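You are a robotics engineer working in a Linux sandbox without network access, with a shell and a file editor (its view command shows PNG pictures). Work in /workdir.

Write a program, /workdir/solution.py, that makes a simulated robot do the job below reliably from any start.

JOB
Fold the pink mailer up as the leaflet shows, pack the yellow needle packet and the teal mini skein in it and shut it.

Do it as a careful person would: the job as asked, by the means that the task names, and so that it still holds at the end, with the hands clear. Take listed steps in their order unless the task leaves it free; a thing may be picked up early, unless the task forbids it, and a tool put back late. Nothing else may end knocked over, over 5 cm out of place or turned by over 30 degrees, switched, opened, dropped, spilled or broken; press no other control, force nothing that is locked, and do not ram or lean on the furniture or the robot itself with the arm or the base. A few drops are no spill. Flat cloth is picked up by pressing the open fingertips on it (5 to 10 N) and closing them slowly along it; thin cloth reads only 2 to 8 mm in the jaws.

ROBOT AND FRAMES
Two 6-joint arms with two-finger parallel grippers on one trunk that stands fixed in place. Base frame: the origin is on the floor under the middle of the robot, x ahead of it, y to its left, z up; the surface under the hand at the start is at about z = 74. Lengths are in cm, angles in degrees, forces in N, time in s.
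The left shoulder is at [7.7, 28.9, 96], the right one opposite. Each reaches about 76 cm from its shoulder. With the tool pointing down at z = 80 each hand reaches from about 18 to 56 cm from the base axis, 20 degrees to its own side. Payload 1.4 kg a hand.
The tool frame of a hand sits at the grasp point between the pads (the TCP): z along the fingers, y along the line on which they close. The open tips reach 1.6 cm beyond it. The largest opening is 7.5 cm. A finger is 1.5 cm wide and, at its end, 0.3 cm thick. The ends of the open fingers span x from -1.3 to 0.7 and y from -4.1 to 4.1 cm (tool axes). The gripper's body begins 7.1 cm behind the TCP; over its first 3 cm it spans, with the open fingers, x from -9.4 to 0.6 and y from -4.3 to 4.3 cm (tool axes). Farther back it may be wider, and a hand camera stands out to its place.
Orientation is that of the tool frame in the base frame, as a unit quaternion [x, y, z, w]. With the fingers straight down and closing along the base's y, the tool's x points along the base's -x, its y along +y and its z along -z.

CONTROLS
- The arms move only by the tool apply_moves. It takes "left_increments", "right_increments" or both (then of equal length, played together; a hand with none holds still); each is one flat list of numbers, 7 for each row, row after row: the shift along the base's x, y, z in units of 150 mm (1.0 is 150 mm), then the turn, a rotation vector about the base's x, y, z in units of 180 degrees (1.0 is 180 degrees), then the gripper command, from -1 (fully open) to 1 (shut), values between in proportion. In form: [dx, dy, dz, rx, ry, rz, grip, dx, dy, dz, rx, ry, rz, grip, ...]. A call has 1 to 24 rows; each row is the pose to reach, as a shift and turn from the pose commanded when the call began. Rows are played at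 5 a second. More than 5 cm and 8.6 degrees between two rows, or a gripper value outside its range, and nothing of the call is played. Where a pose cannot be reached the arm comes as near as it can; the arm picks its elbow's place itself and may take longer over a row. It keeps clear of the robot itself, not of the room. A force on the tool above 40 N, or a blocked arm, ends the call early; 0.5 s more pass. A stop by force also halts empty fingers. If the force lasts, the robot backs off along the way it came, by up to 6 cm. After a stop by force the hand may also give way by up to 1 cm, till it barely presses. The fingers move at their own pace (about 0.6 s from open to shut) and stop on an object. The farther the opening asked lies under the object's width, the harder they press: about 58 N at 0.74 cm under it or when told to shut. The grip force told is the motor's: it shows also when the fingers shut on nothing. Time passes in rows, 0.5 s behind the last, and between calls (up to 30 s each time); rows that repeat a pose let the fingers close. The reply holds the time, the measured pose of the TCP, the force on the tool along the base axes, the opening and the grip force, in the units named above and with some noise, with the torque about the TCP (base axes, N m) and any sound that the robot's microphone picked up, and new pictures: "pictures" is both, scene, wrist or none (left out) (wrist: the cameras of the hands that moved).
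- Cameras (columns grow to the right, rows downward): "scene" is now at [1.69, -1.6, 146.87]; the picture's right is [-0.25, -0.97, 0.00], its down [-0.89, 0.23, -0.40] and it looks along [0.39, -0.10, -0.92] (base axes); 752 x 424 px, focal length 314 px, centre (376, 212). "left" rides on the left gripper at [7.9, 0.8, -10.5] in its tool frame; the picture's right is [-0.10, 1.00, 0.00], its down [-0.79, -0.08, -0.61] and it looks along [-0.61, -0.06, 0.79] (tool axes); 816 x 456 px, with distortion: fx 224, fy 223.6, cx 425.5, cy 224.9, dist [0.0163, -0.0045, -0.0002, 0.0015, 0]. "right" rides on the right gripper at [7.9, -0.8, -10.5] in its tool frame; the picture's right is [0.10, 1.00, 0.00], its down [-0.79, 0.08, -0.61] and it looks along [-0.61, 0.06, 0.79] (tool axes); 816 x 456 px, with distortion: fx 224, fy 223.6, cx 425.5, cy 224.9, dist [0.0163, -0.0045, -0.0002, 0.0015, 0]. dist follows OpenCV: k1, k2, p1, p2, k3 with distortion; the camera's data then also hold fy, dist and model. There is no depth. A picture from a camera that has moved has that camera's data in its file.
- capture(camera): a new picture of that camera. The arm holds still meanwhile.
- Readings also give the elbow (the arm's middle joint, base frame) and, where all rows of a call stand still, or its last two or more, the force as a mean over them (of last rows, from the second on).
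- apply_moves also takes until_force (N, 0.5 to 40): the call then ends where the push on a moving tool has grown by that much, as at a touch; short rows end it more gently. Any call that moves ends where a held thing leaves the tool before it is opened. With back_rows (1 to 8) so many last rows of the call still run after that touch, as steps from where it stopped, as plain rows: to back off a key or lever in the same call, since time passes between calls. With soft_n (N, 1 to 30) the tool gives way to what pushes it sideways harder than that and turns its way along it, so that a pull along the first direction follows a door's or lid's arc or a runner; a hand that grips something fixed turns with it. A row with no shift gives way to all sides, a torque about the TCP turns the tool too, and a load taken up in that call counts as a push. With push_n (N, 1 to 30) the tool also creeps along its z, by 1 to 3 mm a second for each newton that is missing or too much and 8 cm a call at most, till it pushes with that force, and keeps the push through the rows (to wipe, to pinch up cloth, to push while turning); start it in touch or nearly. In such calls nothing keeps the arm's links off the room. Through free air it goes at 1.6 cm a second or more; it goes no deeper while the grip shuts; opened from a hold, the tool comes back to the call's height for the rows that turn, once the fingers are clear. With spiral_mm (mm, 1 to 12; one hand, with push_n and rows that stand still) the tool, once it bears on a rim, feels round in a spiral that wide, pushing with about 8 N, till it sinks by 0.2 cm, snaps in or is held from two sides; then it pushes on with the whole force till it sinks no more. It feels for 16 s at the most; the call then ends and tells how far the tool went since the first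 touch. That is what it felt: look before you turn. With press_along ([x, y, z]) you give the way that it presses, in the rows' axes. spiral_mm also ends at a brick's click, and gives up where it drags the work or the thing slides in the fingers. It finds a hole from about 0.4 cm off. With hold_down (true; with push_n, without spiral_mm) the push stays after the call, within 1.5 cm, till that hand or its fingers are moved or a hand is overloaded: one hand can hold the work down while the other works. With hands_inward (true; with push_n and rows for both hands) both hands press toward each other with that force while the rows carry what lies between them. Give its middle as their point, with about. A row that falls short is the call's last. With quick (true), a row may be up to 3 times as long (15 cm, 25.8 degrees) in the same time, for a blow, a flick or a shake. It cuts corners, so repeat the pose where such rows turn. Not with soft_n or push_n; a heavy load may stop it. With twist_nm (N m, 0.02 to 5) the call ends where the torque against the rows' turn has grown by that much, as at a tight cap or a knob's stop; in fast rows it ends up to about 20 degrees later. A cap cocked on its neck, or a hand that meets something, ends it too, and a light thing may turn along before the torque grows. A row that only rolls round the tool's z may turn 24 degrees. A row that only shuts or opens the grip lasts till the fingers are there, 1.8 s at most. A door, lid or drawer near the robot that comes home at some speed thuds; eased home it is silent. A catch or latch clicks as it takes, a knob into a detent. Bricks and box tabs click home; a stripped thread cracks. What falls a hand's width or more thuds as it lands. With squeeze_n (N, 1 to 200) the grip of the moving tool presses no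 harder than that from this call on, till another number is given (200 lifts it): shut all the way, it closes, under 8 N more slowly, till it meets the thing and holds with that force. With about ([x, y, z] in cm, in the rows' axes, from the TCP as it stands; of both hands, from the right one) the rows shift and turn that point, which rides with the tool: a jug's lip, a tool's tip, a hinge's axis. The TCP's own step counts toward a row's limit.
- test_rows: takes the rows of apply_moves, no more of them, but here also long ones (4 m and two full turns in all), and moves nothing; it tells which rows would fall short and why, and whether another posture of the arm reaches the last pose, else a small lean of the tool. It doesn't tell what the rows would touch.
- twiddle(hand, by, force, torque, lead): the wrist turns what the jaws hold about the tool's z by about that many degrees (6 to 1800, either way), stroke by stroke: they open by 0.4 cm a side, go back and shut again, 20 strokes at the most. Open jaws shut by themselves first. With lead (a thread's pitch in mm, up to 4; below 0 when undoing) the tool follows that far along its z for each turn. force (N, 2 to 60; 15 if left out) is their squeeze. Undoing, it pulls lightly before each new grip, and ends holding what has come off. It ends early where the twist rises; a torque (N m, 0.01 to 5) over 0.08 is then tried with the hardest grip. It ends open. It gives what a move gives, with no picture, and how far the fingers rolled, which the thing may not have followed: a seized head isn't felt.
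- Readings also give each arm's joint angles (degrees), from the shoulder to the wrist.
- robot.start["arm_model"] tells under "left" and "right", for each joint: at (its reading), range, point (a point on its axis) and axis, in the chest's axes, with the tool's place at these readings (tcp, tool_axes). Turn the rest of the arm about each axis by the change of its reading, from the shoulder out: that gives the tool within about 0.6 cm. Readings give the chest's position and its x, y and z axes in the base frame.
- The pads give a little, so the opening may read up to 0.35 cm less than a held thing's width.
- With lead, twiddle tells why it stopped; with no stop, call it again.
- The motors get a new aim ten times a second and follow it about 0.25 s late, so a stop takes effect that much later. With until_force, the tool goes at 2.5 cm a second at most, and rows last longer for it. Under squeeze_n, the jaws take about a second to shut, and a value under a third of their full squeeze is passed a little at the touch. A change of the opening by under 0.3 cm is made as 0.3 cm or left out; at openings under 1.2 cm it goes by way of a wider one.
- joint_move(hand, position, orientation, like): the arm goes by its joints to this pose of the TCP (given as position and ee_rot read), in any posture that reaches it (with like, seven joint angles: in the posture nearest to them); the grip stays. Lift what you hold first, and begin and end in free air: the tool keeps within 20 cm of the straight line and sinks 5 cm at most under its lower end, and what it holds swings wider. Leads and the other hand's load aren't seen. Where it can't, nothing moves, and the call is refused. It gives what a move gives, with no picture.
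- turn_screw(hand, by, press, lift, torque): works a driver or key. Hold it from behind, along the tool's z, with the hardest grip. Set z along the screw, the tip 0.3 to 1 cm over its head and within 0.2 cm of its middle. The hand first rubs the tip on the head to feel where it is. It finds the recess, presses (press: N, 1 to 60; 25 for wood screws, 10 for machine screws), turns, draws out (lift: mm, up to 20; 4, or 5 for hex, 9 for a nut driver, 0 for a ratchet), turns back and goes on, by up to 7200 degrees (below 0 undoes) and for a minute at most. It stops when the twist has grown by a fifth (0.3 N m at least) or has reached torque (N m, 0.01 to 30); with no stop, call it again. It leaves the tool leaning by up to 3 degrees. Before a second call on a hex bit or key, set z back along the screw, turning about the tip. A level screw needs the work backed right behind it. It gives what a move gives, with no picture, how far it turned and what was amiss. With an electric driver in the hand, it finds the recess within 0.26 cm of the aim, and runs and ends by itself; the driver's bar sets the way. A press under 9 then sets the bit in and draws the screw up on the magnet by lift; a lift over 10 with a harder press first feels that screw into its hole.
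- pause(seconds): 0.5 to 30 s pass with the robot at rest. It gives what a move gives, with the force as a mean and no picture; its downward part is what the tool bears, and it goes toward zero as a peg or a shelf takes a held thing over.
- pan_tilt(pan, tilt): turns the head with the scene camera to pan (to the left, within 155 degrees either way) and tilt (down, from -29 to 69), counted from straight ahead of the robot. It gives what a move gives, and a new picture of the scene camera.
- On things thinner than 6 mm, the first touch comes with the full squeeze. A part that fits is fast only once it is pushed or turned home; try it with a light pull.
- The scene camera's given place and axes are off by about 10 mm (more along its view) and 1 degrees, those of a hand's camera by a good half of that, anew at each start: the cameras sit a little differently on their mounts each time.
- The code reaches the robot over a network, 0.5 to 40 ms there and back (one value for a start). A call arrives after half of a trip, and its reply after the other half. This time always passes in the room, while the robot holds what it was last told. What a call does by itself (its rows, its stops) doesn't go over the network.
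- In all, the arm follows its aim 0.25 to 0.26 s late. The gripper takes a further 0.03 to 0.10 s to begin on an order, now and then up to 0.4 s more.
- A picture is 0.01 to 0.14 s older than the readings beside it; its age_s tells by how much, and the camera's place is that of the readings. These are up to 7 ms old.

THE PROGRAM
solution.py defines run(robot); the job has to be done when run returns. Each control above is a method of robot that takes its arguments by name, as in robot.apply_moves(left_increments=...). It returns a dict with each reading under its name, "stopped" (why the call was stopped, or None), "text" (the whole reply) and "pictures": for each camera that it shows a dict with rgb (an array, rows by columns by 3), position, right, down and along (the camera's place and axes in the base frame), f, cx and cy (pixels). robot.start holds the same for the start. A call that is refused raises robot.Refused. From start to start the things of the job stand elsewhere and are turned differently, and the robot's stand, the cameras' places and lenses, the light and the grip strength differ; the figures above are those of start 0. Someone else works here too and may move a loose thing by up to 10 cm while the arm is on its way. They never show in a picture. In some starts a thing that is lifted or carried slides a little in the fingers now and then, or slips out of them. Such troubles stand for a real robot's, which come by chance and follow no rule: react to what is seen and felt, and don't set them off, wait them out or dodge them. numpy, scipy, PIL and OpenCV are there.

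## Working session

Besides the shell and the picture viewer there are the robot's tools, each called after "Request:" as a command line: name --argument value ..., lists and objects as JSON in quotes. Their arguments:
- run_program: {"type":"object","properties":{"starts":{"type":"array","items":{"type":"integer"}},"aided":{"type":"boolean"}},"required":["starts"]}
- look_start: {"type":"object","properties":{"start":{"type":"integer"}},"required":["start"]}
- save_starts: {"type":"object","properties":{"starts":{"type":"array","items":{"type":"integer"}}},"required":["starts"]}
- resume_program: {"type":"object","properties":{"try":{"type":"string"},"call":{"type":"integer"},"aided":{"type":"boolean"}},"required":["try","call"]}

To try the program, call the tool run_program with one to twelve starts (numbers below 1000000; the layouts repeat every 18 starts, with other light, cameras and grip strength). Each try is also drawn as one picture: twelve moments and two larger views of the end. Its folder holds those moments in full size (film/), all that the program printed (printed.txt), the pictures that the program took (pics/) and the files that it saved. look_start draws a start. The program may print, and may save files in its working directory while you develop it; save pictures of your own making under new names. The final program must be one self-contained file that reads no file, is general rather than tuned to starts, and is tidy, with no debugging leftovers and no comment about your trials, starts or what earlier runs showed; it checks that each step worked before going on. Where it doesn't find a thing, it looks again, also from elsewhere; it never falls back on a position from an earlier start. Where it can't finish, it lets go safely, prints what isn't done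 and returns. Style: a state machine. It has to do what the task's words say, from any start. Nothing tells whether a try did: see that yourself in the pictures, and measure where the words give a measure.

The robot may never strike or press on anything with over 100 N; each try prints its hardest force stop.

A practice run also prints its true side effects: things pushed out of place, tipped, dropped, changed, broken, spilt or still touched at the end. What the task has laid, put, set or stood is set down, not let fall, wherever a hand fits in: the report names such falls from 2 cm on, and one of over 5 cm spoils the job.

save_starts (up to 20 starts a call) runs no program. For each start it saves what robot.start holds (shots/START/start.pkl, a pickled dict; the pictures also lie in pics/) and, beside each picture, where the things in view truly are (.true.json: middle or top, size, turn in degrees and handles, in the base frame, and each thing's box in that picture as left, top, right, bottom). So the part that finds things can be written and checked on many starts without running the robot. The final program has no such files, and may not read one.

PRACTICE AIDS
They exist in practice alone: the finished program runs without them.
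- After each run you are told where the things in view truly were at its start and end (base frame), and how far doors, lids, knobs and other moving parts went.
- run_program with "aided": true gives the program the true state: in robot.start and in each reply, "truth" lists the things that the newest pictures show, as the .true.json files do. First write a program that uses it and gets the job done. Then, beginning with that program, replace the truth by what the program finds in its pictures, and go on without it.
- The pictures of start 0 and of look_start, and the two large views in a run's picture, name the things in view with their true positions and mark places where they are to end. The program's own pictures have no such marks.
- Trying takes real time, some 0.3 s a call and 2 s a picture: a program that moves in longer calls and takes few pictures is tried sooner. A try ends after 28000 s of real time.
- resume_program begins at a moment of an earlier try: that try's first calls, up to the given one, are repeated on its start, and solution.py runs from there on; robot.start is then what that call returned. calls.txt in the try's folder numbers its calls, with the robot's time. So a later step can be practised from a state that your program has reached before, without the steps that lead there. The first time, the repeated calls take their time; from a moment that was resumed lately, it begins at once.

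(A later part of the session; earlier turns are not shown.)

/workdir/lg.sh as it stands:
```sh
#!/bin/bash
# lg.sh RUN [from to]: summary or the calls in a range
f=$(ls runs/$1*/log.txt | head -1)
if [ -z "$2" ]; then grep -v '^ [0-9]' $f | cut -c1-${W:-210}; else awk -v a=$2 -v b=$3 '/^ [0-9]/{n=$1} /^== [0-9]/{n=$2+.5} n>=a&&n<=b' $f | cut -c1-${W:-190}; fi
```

```bash
cd /workdir && ./lg.sh 059 344 353; grep -n "def wing_pose" -A22 exp/p1.py | cut -c1-250; grep -v SAYS runs/046_start6/printed.txt | head -24 | cut -c1-60,75-200
```

```text
 344 hold_tray:13 L[-2.8 -6.2 2.9] e[-0.2 -0.3 -0.3] f[-1 0 5] w0.2 
 345 bend_wing:12 R[16.9 8.6 11.8] e[0.3 0.1 -0.2] f[-1 -2 1] w5.7 
 glance err[0.2 0. 0.3] lid=-7/-9
 348 bend_wing:14 R[12.1 8.1 10.2] e[0.2 -0.3 -0.2] f[1 1 -1] w5.7 
 349 bend_wing:15 R[4.5 4. 11.3] e[0. -0.9 0.3] f[0 -1 2] w1.9 back=89 lid=-15 RW=143 
 350 bend_wing:15 R[4.3 4.4 11.1] e[-0.1 -0.5 0.1] f[1 -2 1] w1.6 RW=147 
 351 bend_wing:16 RW=148 
 352 bend_wing:17 R[9.1 2.9 11.4] e[-0.1 0.3 0.1] f[0 0 -1] w5.5 lid=-12 RW=89 
 353 bend_wing:18 R[16.9 3.5 13.6] e[0.1 0.6 -0.1] f[-1 -2 -1] w5.5 
186:def wing_pose(g,h,om,f=0,out=0,r=4.1,s=4.3,inw=72,w=None):
187-    c,sn=np.cos(np.radians(om)),np.sin(np.radians(om)); off=.3
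188-    p=A([8.2+r*c+off*sn,-r*sn+off*c,s]); T=turn(0,g.lam); R=T@attitude(90,inw,0)
189-    w=w or (5.5 if om<100 else -p[1]+np.interp(om,(100,125),(.8,0))); p=HINGE+T@p
190-    return g.on(h,p-out*R[:,2],R,w,(-f*sn,-f*max(c,0),0),fingertip(-1,w))
191-def bend_wing(g,h,top=160,wait=10):
192-    n=h[0].upper()+'W'; g.lam=g.truth['lid']['now']-1
193-    g.move(**{h:[g.on(h,(21,6,14),attitude(90,55,0),5.5),wing_pose(g,h,-22,out=5)]}); g.lg('beside wing')
194-    g.move(step=1.5,**{h:wing_pose(g,h,-22)}); g.lg('behind wing')
195-    for a in (25,55,85,115,140,top):
196-        g.move(step=.8,**{h:[wing_pose(g,h,x,3) for x in (a-20,a-10,a)]}); g.lg(f'w{a} {g.reading[h+"_grip_width"]}',ang={n:a})
197-    g.call('pause',seconds=wait); g.lg('held')
198-    g.move(step=1.5,**{h:[wing_pose(g,h,x) for x in (140,120,100,80)]}); g.lg('back',ang={n:90})
199-    g.move(**{h:wing_pose(g,h,80,out=8)}); g.lg('out')
200-def move_tray(g,h,x,y,yaw):
201-    R=attitude(90,15,10); P=lambda w,z=3.2:g.on(h,(3.5,-5.9-.18*(z-4),z),R,w)
202-    g.move(**{h:P(4,10)}); g.move(step=1.5,**{h:P(4)}); g.move(squeeze=200,**{h:P(0)}); g.lg('tray gripped')
203-    g.belief.place(x,y,yaw,.5,1); g.move(step=1.5,**{h:P(0)}); g.move(**{h:P(4)}); g.move(**{h:P(4,10)}); g.lg('tray moved')
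204-def tray_pose(g,h,w,z=3.2,f=(0,0,0)): return g.on(h,(2.6,-5.9,z),attitude(90,INW,0),w,f)
205-def grip_tray(g,h):
206-    g.move(**{h:tray_pose(g,h,4,10)}); g.move(step=1.5,**{h:tray_pose(g,h,4)}); g.move(squeeze=200,**{h:tray_pose(g,h,0)}); g.lg('tray gripped')
207-def release_tray(g,h):
208-    g.move(**{h:tray_pose(g,h,0)}); g.move(**{h:tray_pose(g,h,4)}); g.move(**{h:[tray_pose(g,h,4,10),park(g,h,7.5)]})
307 start L [-2.7 -6.2  2.9] [-1  0  3] R [16.8  0.5 13.8] [7, 0.2, 74.1] -90.0 0 back=89 front=90 LBE=90 LFE=90 LI=89 LO=90 LT=91 lid=-10 RBE=90 RFE=90 RI=93 RW=91 RO=90 RT=86 flap=62
   look 357 [ 39.85   0.22 -89.93] [39.7, 0.2] -90.0
317 tray gripped L [-19.   -5.2  13.8] [ 0  1 -1] R [ 2.7 -61  1] [39.6, 0.3, 74.2] -90.0 0 back=89 front=90 LBE=90 LFE=90 LI=89 LO=90 LT=91 lid=-10 RBE=90 RFE=90 RI=94 RW=91 RO=90 RT=86
319 beside wing L [-16.9   5.9  12.1] [ 1 -2  0] R [ 2.9 -6. 12] [39.6, 0.3, 74.2] -89.0 0 back=89 front=90 LBE=90 LFE=90 LI=89 LO=90 LT=91 lid=-10 RBE=90 RFE=90 RI=94 RW=91 RO=90 RT=86 
320 behind wing L [-12.    5.2  10.7] [-1  1 -2] R [ 2.9 -6. 13] [39.6, 0.3, 74.2] -89.0 0 back=89 front=90 LBE=90 LFE=90 LI=89 LO=90 LT=91 lid=-10 RBE=90 RFE=90 RI=94 RW=91 RO=90 RT=86 
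321 w25 5.46 L [-12.    1.9  11.2] [-2  3 -1] R [ 2.9 -6.3  ] [39.5, 0.4, 74.2] -89.0 1 back=91 front=91 LBE=90 LFE=90 LI=89 LW=14 LO=90 LT=91 lid=-7 RBE=90 RFE=90 RI=94 RW=91 RO=90 RT=8
322 w55 5.46 L [-10.8   0.4  11.7] [-3  2 -1] R [ 2.8 -6.3  ] [39.5, 0.4, 74.3] -89.0 1 back=91 front=91 LBE=90 LFE=90 LI=89 LW=47 LO=90 LT=91 lid=-7 RBE=90 RFE=90 RI=94 RW=91 RO=90 RT=8
323 w85 5.46 L [-8.9 -0.5 11.9] [-3  1 -1] R [ 2.8 -6.3  2.639.5, 0.4, 74.2] -89.0 1 back=91 front=91 LBE=90 LFE=90 LI=89 LW=85 LO=90 LT=91 lid=-7 RBE=90 RFE=90 RI=94 RW=91 RO=90 RT=86 f
324 w115 4.15 L [-6.6  0.5 11.9] [-1 -1  0] R [ 2.8 -6.3  2.[39.6, 0.3, 74.2] -89.0 0 back=90 front=90 LBE=90 LFE=90 LI=89 LW=119 LO=90 LT=90 lid=-10 RBE=90 RFE=90 RI=94 RW=91 RO=90 RT=8
325 w140 2.82 L [-5.1  2.  11.6] [-2 -2  1] R [ 2.8 -6.3  2.[39.6, 0.3, 74.1] -89.0 0 back=90 front=90 LBE=90 LFE=90 LI=89 LW=142 LO=90 LT=90 lid=-10 RBE=90 RFE=90 RI=94 RW=91 RO=90 RT=8
326 w160 1.64 L [-4.3  3.7 11.2] [-1 -3  1] R [ 2.8 -6.3  2.[39.6, 0.3, 74.1] -89.0 0 back=89 front=90 LBE=90 LFE=90 LI=89 LW=156 LO=90 LT=90 lid=-12 RBE=90 RFE=90 RI=94 RW=91 RO=90 RT=8
327 held L [-4.3  3.7 11.2] [-1 -2  2] R [ 2.8 -6.3  2.6] [ , 0.3, 74.1] -89.0 0 back=89 front=90 LBE=90 LFE=90 LI=89 LW=156 LO=90 LT=90 lid=-12 RBE=90 RFE=90 RI=94 RW=91 RO=90 RT=86 fla
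328 back L [-9.1  0.2 11.7] [ 0 -2  0] R [ 2.8 -6.3  2.6] [ , 0.3, 74.1] -89.0 0 back=89 front=90 LBE=90 LFE=90 LI=89 LW=93 LO=90 LT=90 lid=-10 RBE=90 RFE=90 RI=94 RW=91 RO=90 RT=86 flap
329 out L [-16.8   0.9  14.3] [ 1 -2  1] R [ 2.8 -6.3  2.6] .6, 0.3, 74.1] -89.0 0 back=89 front=90 LBE=90 LFE=90 LI=89 LW=93 LO=90 LT=90 lid=-10 RBE=90 RFE=90 RI=94 RW=91 RO=90 RT=86 fl
   look 363 [ 39.7    0.19 -90.01] [39.6, 0.3] -89.0
saved 336
   grip 3.47 12.9
340 carried L [-16.   -5.1   8.3] [ 0 -1 -1] R [19.2 -5.  139.6, 0.3, 74.1] -89.0 0 back=89 front=90 LBE=90 LFE=90 LI=89 LW=93 LO=90 LT=90 lid=-10 RBE=90 RFE=90 RI=94 RW=91 RO=90 RT=86 f
341 over L [-2.6  0.3  8.2] [-1  0  0] R [19.1 -5.  13.9] [0.3, 74.1] -89.0 0 back=89 front=90 LBE=90 LFE=90 LI=89 LW=93 LO=90 LT=90 lid=-10 RBE=90 RFE=90 RI=94 RW=91 RO=90 RT=86 flap=61
342 down L [-2.8  0.1  1. ] [ 0 -1  0] R [19.1 -5.  13.9] [ , 0.3, 74.1] -89.0 0 back=89 front=90 LBE=90 LFE=90 LI=89 LW=93 LO=90 LT=90 lid=-10 RBE=90 RFE=90 RI=94 RW=91 RO=90 RT=86 flap
343 opened L [-2.6  0.2  0.9] [-2  0  0] R [19.1 -5.  13.9]  0.3, 74.1] -89.0 0 back=89 front=90 LBE=90 LFE=90 LI=89 LW=92 LO=90 LT=90 lid=-10 RBE=90 RFE=90 RI=94 RW=91 RO=90 RT=86 flap=
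   grip 2.33 12.1
   STOP 348 stopped in row 6 (right hand): the held thing lehe commanded pose is now the measured one
348 carried L [-19.2  -5.2  13.9] [ 0 -1  0] R [38.4 -7.3  89.6, 0.3, 74.1] -89.0 0 back=89 front=90 LBE=90 LFE=90 LI=89 LW=91 LO=90 LT=90 lid=-10 RBE=90 RFE=90 RI=94 RW=91 RO=90 RT=86 f
```

```bash
cd /workdir; ls -la; wc -l lib1.py lib2.py lib3.py job.py dev3.py mk.py; cat mk.py; cat dev3.py
```

```text
total 852
drwxr-xr-x 10 agent agent   4096 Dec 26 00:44 .
drwxr-xr-x 22 root  root    4096 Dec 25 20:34 ..
-rw-r--r--  1 agent agent     58 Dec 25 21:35 V.pkl
drwxr-xr-x  2 agent agent   4096 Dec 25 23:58 __pycache__
-rw-r--r--  1 agent agent    549 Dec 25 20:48 crop.py
-rw-r--r--  1 agent agent    134 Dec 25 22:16 d.sh
-rw-r--r--  1 agent agent    696 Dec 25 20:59 dev.py
-rw-r--r--  1 agent agent   4801 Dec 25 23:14 dev2.py
-rw-r--r--  1 agent agent   6556 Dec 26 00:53 dev3.py
-rw-r--r--  1 agent agent   3347 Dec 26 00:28 dry.py
drwxr-xr-x  2 agent agent   4096 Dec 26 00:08 exp
-rw-r--r--  1 agent agent  12132 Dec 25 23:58 film.pkl
-rw-r--r--  1 agent agent 544135 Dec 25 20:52 fit1.pkl
-rw-r--r--  1 agent agent   7185 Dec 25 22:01 geo.py
-rw-r--r--  1 agent agent   1040 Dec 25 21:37 hand.py
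-rw-r--r--  1 agent agent  36743 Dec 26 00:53 job.py
-rwxr-xr-x  1 agent agent    267 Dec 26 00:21 lg.sh
-rw-r--r--  1 agent agent   7887 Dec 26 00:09 lib1.py
-rw-r--r--  1 agent agent  21516 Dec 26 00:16 lib2.py
-rw-r--r--  1 agent agent   9321 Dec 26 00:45 lib3.py
-rw-r--r--  1 agent agent    608 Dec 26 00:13 mk.py
-rw-r--r--  1 agent agent    541 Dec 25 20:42 mont.py
drwxr-xr-x  2 agent agent   4096 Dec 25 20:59 old
-rw-r--r--  1 agent agent   2477 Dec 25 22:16 opt.py
drwxr-xr-x  2 agent agent   4096 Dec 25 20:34 pics
-rw-r--r--  1 agent agent   2043 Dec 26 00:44 pp.py
-rw-r--r--  1 agent agent    322 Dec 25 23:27 pr.sh
drwxr-xr-x 61 agent agent   4096 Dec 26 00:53 runs
drwxr-xr-x 20 agent agent   4096 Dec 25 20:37 shots
-rw-r--r--  1 agent agent    611 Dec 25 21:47 show.py
-rw-r--r--  1 agent agent  82018 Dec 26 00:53 solution.py
drwxr-xr-x  3 agent agent   4096 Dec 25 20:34 start0
-rw-r--r--  1 agent agent    487 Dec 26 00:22 t1.py
-rw-r--r--  1 agent agent   1445 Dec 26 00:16 t_item.py
-rw-r--r--  1 agent agent   1431 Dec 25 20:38 tab.py
-rw-r--r--  1 agent agent    942 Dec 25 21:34 top.py
drwxr-xr-x  2 agent agent   4096 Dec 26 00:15 v
-rw-r--r--  1 agent agent     95 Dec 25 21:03 x.sh
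  184 lib1.py
  395 lib2.py
  190 lib3.py
  692 job.py
   79 dev3.py
   10 mk.py
 1550 total
# mk.py [final] [key=value ...]: builds solution.py (dev build unless "final")
import sys,re,glob
a=sys.argv[1:]; files=['lib1.py','lib2.py','lib3.py','job.py']+([] if 'final' in a else ['dev3.py']); src=''
for f in files: src+=('\n' if src else '')+re.sub(r'^from (dev\w*|lib\w*|job) import \*\n','',open(f).read().lstrip('\n'),flags=re.M)
for kv in a:
    if '=' in kv:
        k,v=kv.split('=')
        if k=='load': r,n=v.split('/'); v=glob.glob(f'/workdir/runs/{r}_*/ck{n}.pkl')[0]
        src+=f'CFG[{k!r}]={(v if k!="fix" else v=="1")!r}\n'
open('solution.py','w').write(src); compile(src,'s','exec')
from job import *
import pickle, time, sys, copy, traceback
np.set_printoptions(precision=1,suppress=True,linewidth=200)
def short(n): return n.replace('pink mailer ','').replace(' wall','').replace('lid wing','wing').replace('tuck ','')
AB={n:(''.join(w[0] for w in n.split()).upper() if ' ' in n else n) for n in PANELS}
CFG=dict(fix=True,load=None,until=None,tries=9)
class Done(Exception): pass
class DevJob(Job):
    def __init__(s,robot):
        super().__init__(robot); s.n=0; s.truth={}; s.log=[]; s.shots=[]; s.looks=[]; s.state=None; s.note(robot.start); s.out=open('log.txt','w'); s.rows=[]
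    def note(s,r):
        for t in r.get('truth') or []: s.truth[short(t['name'])]=t
    def tang(s): return np.array([s.truth.get(n,{}).get('now',0.) for n in PANELS])
    def tpose(s): m=s.truth.get('pink mailer'); return np.array([*m['centre'][:2],m['yaw']]) if m else np.zeros(3)
    def say(s,*a): print(*a,file=s.out,flush=True)
    def command(s,side,pose):
        s.rows.append((side,pose.p,pose.R,pose.width)); return super().command(side,pose)
    def call(s,control,**a):
        r=super().call(control,**a); s.n+=1; s.note(r); f=sys._getframe(1)
        while f.f_code.co_name in('play','move','wait','view','call'): f=f.f_back
        tag=f'{f.f_code.co_name}:{f.f_lineno-f.f_code.co_firstlineno}'
        if control=='capture':
            pic=r['pictures'][a['camera']]; s.shots.append(dict(n=s.n,tag=tag,camera=a['camera'],pic={k:v for k,v in pic.items() if k!='rgb'},key=int(np.asarray(pic['rgb'])[::7,::7].sum()),reading={k:v for k,v in s.reading.items() if k.startswith(('left','right'))},tpose=s.tpose(),tang=s.tang(),x=s.belief.x.copy(),items={k:t for k,t in s.truth.items() if 'skein' in k or 'packet' in k})); return r
        o,F=s.belief.frame(); A=s.tang(); last=s.log[-1]['ang'] if s.log else 0*A; hs=[h for h in SIGN if h+'_increments' in a]; w=[]
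        for h in hs:
            P=s.pose(h); aim=s.arms[h].aim; w.append(f"{h[0].upper()}{F.T@(P.p+P.R@aim.tip-o)} e{F.T@(P.p+P.R@aim.tip-aim.p-aim.R@aim.tip)} f{(F.T@r[h+'_force']).round().astype(int)} w{r[h+'_grip_width']:.1f}")
        m=s.truth.get('pink mailer',{}); moved=not s.log or abs(s.tpose()-s.log[-1]['pose']).max()>.25 or m.get('tilt')
        extra=[l[:70] for l in r['text'].split('\n') if l and 'allow a turn' not in l and not l.startswith(('stops so far','left_','right_','time_s','chest','head pan','scene'))]
        if tag.startswith(('press_tabs','bear')):
            h=s.state[1]; extra.append('tab'+str(np.round(side_wall_point([A[PANEL[h+' '+k]] for k in('outer','top','inner')],6.34)[0][[0,2]]*100).astype(int)))
        if not(control=='pause' and a['seconds']<1): s.say(re.sub(r' +',' ',f" {s.n} {tag} {' '.join(w)} {(str(s.tpose())+(' t%d'%m['tilt'] if m.get('tilt') else '')) if moved else ''} "+' '.join(f'{AB[n]}={A[i]:.0f}' for n,i in PANEL.items() if abs(A[i]-last[i])>=1)+' '+' | '.join(extra)).replace('[ ','['))
        s.log.append(dict(n=s.n,tag=tag,state=s.state,pose=s.tpose(),ang=A,frame=(o,F),rows=s.rows,hands={h:(s.pose(h).p,s.pose(h).R,s.reading[h+'_grip_width']) for h in SIGN})); s.rows=[]
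        return r
    def compare(s,kind):
        B=s.belief; e=B.x[B.POSE][[0,1,5]]-s.tpose(); e[2]=wrap(e[2]); A=s.tang(); d=B.x[B.ANGLES]-A
        if not s.truth: s.say(' ',kind,B.x[B.POSE][[0,1,5]],' '.join(f'{AB[n]}={B.angle(n):.0f}' for n in PANELS if abs(B.angle(n))>1),s.items); return
        lim=np.array([25 if 'ear' in n or 'top' in n or 'inner' in n else 5 for n in PANELS]); bad=np.hypot(*e[:2])>1.5 or abs(e[2])>4 or np.any(abs(d)>lim)
        it=''
        for n,p in s.items.items():
            t=[t for k,t in s.truth.items() if n in k]
            if t and kind=='review':
                ei=p-[*t[0]['centre'][:2],t[0]['yaw']]; ei[2]=wrap(2*ei[2])/2
                if abs(ei/[.7,.7,8]).max()>1: it+=f' {n}{ei}'
        s.say(re.sub(r' +',' ',f"  {'BAD ' if bad else ''}{kind} err{e} "+' '.join(f'{AB[n]}={B.angle(n):.0f}/{A[i]:.0f}' for n,i in PANEL.items() if abs(d[i])>=2)+it))
        if bad and CFG['fix']:
            if np.hypot(*e[:2])>1.5 or abs(e[2])>4: B.place(*s.tpose(),.5,1)
            for n,i in PANEL.items():
                if abs(d[i])>lim[i]: B.expect(n,A[i],2)
    def record(s,kind,f):
        d=dict(kind=kind,state=s.state,x=s.belief.x.copy(),cov=s.belief.cov.copy(),outcomes=s.outcomes,first=len(s.shots),locked=set(s.locked),items=dict(s.items)); s.looks.append(d); t=time.process_time()
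        try: f()
        finally: d.update(last=len(s.shots),after=s.belief.x.copy(),cpu=time.process_time()-t,gains=s.gains)
        s.compare(kind)
    def review(s): s.record('review',super().review)
    def glance(s,side): s.record('glance',lambda:Job.glance(s,side))
    def calibrate(s): s.record('calibrate',super().calibrate); s.say('  offsets',s.belief.x[:12],'flat',s.flat_x,'near',s.near_edge)
    def step(s,state):
        if state[0]==CFG['until'] or s.tries[state]>int(CFG['tries']) and state[0] not in('align','search'): raise Done
        s.state=state; s.tries[state]-=1; s.save(); s.tries[state]+=1
        s.say(f'== {s.n}',*state,s.tpose(),' '.join(f'{AB[n]}={a:.0f}' for n,a in zip(PANELS,s.tang()) if abs(a)>=1 and not(abs(a-90)<5 and n.split()[0] in s.locked and 'wing' not in n)),f"t={s.reading['time_s']:.0f}")
        super().step(state)
    def save(s):
        d={k:v for k,v in s.__dict__.items() if k not in('robot','reading','out','log','shots','looks','rows','belief','arms')}
        pickle.dump((d,s.belief.x,s.belief.cov,{h:(a.sent,a.joints,a.lead,(a.aim.p,a.aim.R,a.aim.width,a.aim.force)) for h,a in s.arms.items()}),open(f'ck{s.n}.pkl','wb'))
    def load(s,path):
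        d,s.belief.x,s.belief.cov,arms=pickle.load(open(path,'rb')); t=s.truth; s.__dict__.update(d); s.truth.update(t)
        for h,t in arms.items(): a=s.arms[h]; a.sent,a.joints,a.lead=t[:3]; a.aim=Pose(*t[3])
def run(robot):
    global print
    g=DevJob(robot); import builtins
    def print(*a,**k):
        if 'file' in k: return builtins.print(*a,**k)
        builtins.print(*[str(x)[:100] for x in a],file=g.out,flush=True); builtins.print(*[str(x)[:90] for x in a])
    if CFG['load']: g.load(CFG['load'])
    try: g.run()
    except Done: pass
    except Exception: print('CRASH',traceback.format_exc()[-600:]); g.say(traceback.format_exc())
    g.say('== end',g.n,g.tpose(),' '.join(f'{AB[n]}={a:.0f}' for n,a in zip(PANELS,g.tang())),f"t={g.reading['time_s']:.0f} cpu={time.process_time():.0f}")
    pickle.dump(dict(log=g.log,shots=g.shots,looks=g.looks),open('data.pkl','wb'))
```

```bash
cd /workdir; cat lib1.py
```

```text
import re

import cv2
import numpy as np
from scipy.spatial.transform import Rotation as Rot

# ---------------------------------------------------------------- geometry

TABLE = 74.0
SIGN = {'left': 1, 'right': -1}
OTHER = {'left': 'right', 'right': 'left'}
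DOWN = np.diag([-1., 1., -1.])
JOINT_LOW = np.array([-148., -88., 2., -88., 2., -118.])
JOINT_HIGH = np.array([173., 118., 175., 88., 178., 118.])


def turn(axis, degrees):
    """Rotation matrix about x (0), y (1) or z (2)."""
    c, s = np.cos(np.radians(degrees)), np.sin(np.radians(degrees))
    return np.array([[[1, 0, 0], [0, c, -s], [0, s, c]],
                     [[c, 0, s], [0, 1, 0], [-s, 0, c]],
                     [[c, -s, 0], [s, c, 0], [0, 0, 1]]][axis], float)


def spin(vector):
    """Rotation matrix of a rotation vector in degrees."""
    return cv2.Rodrigues(np.radians(np.asarray(vector, float)))[0]


def between(first, second):
    """Rotation vector, in degrees, that takes one orientation to another."""
    return np.degrees(Rot.from_matrix(second @ first.T).as_rotvec())


def unit(vector):
    vector = np.asarray(vector, float)
    return vector / (np.linalg.norm(vector, axis=-1, keepdims=True) + 1e-12)


def wrap(degrees):
    return (degrees + 180.) % 360. - 180.


def chain(side, q):
    """TCP position and orientation, and each joint's point and axis."""
    s = SIGN[side]
    links = [(2, 0, 0), (0, 0, 26.4), (24.5, 0, 6), (0, 0, -7.4), (0, 0, 0), (-4.4, 0, -16.63)]
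    joints = [(2, -s, 0), (1, 1, 0), (1, 1, 90), (1, 1, 90), (0, s, 90), (2, s, 0)]
    p, R, points, axes = np.array([6., 30. * s, 96.]), np.eye(3), [], []
    for angle, link, (axis, sense, zero) in zip(q, links, joints):
        points.append(p)
        axes.append(sense * R[:, axis])
        R = R @ turn(axis, sense * (angle - zero))
        p = p + R @ link
    return p, R @ DOWN, np.array(points), np.array(axes)


def forward(side, q):
    return chain(side, q)[:2]


def inverse(side, p, R):
    """Joint angles for a TCP pose, elbow up; None if it is too far away."""
    s = SIGN[side]
    wrist = p - 4.4 * R[:, 0] - 16.63 * R[:, 2] - [6, 30 * s, 96]
    azimuth = np.degrees(np.arctan2(wrist[1], wrist[0]))
    local = turn(2, -azimuth) @ R
    z = local[:, 2]
    sway = np.degrees(np.arcsin(np.clip(z[1], -1, 1)))
    pitch = np.arctan2(z[0], z[2]) % (2 * np.pi)
    out = np.hypot(wrist[0], wrist[1]) - 2 - 7.4 * np.sin(pitch)
    up = wrist[2] - 7.4 * np.cos(pitch)
    upper, fore = 26.4, np.hypot(24.5, 6)
    cosine = (out ** 2 + up ** 2 - upper ** 2 - fore ** 2) / (2 * upper * fore)
    if abs(cosine) > 1:
        return None
    bend = np.arccos(cosine)
    shoulder = np.degrees(np.arctan2(out, up) - np.arctan2(fore * np.sin(bend), upper + fore * cosine))
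    elbow = np.degrees(bend + np.arctan2(6, 24.5))
    rest = (turn(1, np.degrees(pitch) - 180) @ turn(0, sway)).T @ local @ DOWN
    roll = np.degrees(np.arctan2(rest[1, 0], rest[0, 0]))
    return np.array([-s * azimuth, shoulder, elbow, np.degrees(pitch) - shoulder - elbow, 90 + s * sway, s * roll])


def joint_margin(q):
    return -99. if q is None else float(np.min(np.r_[q - JOINT_LOW, JOINT_HIGH - q]))


# ---------------------------------------------------------------- the mailer
# Mailer frame: u to the right, v toward the lid, z up from the table, origin under the middle of the base.

CARD = 0.29


def mirrored(outline):
    return [(-u, v) for u, v in outline[::-1]]


def cut_blank():
    """Panels as name: (parent, point on the crease, direction away from the crease, outline)."""
    panels = {}
    for name, parent, crease, away, half in (
            ('base', None, 0, 1, [(9.33, -5.9), (9.33, 5.9)]),
            ('front', 'base', -5.9, -1, [(.45, -11.15), (.95, -11.6), (1.1, -12.16), (9, -12.16), (9, -5.9)]),
            ('back', 'base', 5.9, 1, [(9, 5.9), (9, 12.21)]),
            ('lid', 'back', 12.21, 1, [(8.2, 12.21), (8.2, 23.64)]),
            ('flap', 'lid', 23.64, 1, [(7.9, 23.64), (7.65, 27.8), (7.1, 28.85), (6.1, 29.3)])):
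        panels[name] = (parent, (0, crease), (0, away), half + mirrored(half))
    ear = [(9, 6.2), (14.15, 6.2), (14.55, 6.6), (14.55, 10.4), (12, 11.8), (9, 11.95)]
    wing = [(8.2, 12.4), (10, 13), (11.5, 14.05), (12.7, 15.5), (13.68, 17.35), (13.68, 20.9), (8.2, 23.05)]
    for side, s in (('right', 1), ('left', -1)):
        for name, parent, crease, outline in (
                ('front ear', 'front', 9, [(u, -v) for u, v in ear[::-1]]),
                ('back ear', 'back', 9, ear),
                ('outer', 'base', 9.33, [(9.33, -6), (15.63, -6), (15.63, 6), (9.33, 6)]),
                ('top', side + ' outer', 15.63, [(15.63, -5.6), (16.33, -5.6), (16.33, 5.6), (15.63, 5.6)]),
                ('inner', side + ' top', 16.33, [(16.33, -5.6), (22.4, -5.3), (22.4, 5.3), (16.33, 5.6)]),
                ('wing', 'lid', 8.2, wing)):
            panels[side + ' ' + name] = (parent, (s * crease, 0), (s, 0), outline if s > 0 else mirrored(outline))
    return panels


PANELS = cut_blank()
PANEL = {name: i for i, name in enumerate(PANELS)}
OUTLINES = [np.c_[outline, np.zeros(len(outline))] for _, _, _, outline in PANELS.values()]


def fold(angles):
    """Each panel's rotation and shift from the flat blank's coordinates to the mailer frame."""
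    turns, shifts = [np.eye(3)], [np.array([0, 0, CARD / 2])]
    for angle, (parent, crease, (x, y), _) in zip(np.radians(angles[1:]), list(PANELS.values())[1:]):
        c, s = np.cos(angle), np.sin(angle)
        R = np.array([[c * x * x + y * y, 0, -s * x], [0, c * y * y + x * x, -s * y], [s * x, s * y, c]])
        point, k = np.array([*crease, 0.]), PANEL[parent]
        turns.append(turns[k] @ R)
        shifts.append(shifts[k] + turns[k] @ (point - R @ point))
    return np.array(turns), np.array(shifts)


def panel_corners(angles):
    """Each panel's outline in the mailer frame."""
    return [outline @ R.T + shift for outline, R, shift in zip(OUTLINES, *fold(angles))]


def sample_outlines(spacing=0.6):
    rows = []
    for i, (_, _, _, outline) in enumerate(PANELS.values()):
        corners = np.array(outline, float)
        for a, b in zip(corners, np.roll(corners, -1, 0)):
            count, along = max(1, int(np.linalg.norm(b - a) / spacing)), unit(b - a)
            rows += [(i, *(a + (b - a) * (j + .5) / count), 0, along[1], -along[0], 0) for j in range(count)]
    rows = np.array(rows)
    return rows[:, 0].astype(int), rows[:, 1:4], rows[:, 4:7]


def raster_panels():
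    masks = np.zeros((len(PANELS), 500, 500), np.uint8)
    for mask, (_, _, _, outline) in zip(masks, PANELS.values()):
        cv2.fillPoly(mask, [np.round((np.array(outline) + [25, 15]) * 160).astype(np.int32)], 1, shift=4)
    return masks > 0


RIM_PANEL, RIM_POINT, RIM_NORMAL = sample_outlines()
PANEL_MASKS = raster_panels()


def cast(eye, points, turns, shifts):
    """Where the ray from the eye through each point meets each panel (1: at the point, inf: nowhere)."""
    start = np.einsum('pij,pi->pj', turns, eye - shifts)
    ray = (points - eye) @ turns
    t = -start[:, None, 2] / np.where(abs(ray[..., 2]) < 1e-9, 1e-9, ray[..., 2])
    cell = np.clip(np.round((start[:, None, :2] + t[..., None] * ray[..., :2] + [25, 15]) * 10), 0, 499).astype(int)
    inside = PANEL_MASKS[np.arange(len(turns))[:, None], cell[..., 1], cell[..., 0]]
    return np.where(inside & (t > 0), t, np.inf)


def rim_points(eye, angles, which=slice(None)):
    """Outline points on the faces toward the eye and in mid-card, their outward normals, the faces' normals."""
    turns, shifts = fold(angles)
    R = turns[RIM_PANEL[which]]
    middle = np.einsum('nij,nj->ni', R, RIM_POINT[which]) + shifts[RIM_PANEL[which]]
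    face = R[:, :, 2] * np.sign(np.sum((eye - middle) * R[:, :, 2], 1))[:, None]
    return middle + face * CARD / 2, middle, np.einsum('nij,nj->ni', R, RIM_NORMAL[which]), face
```

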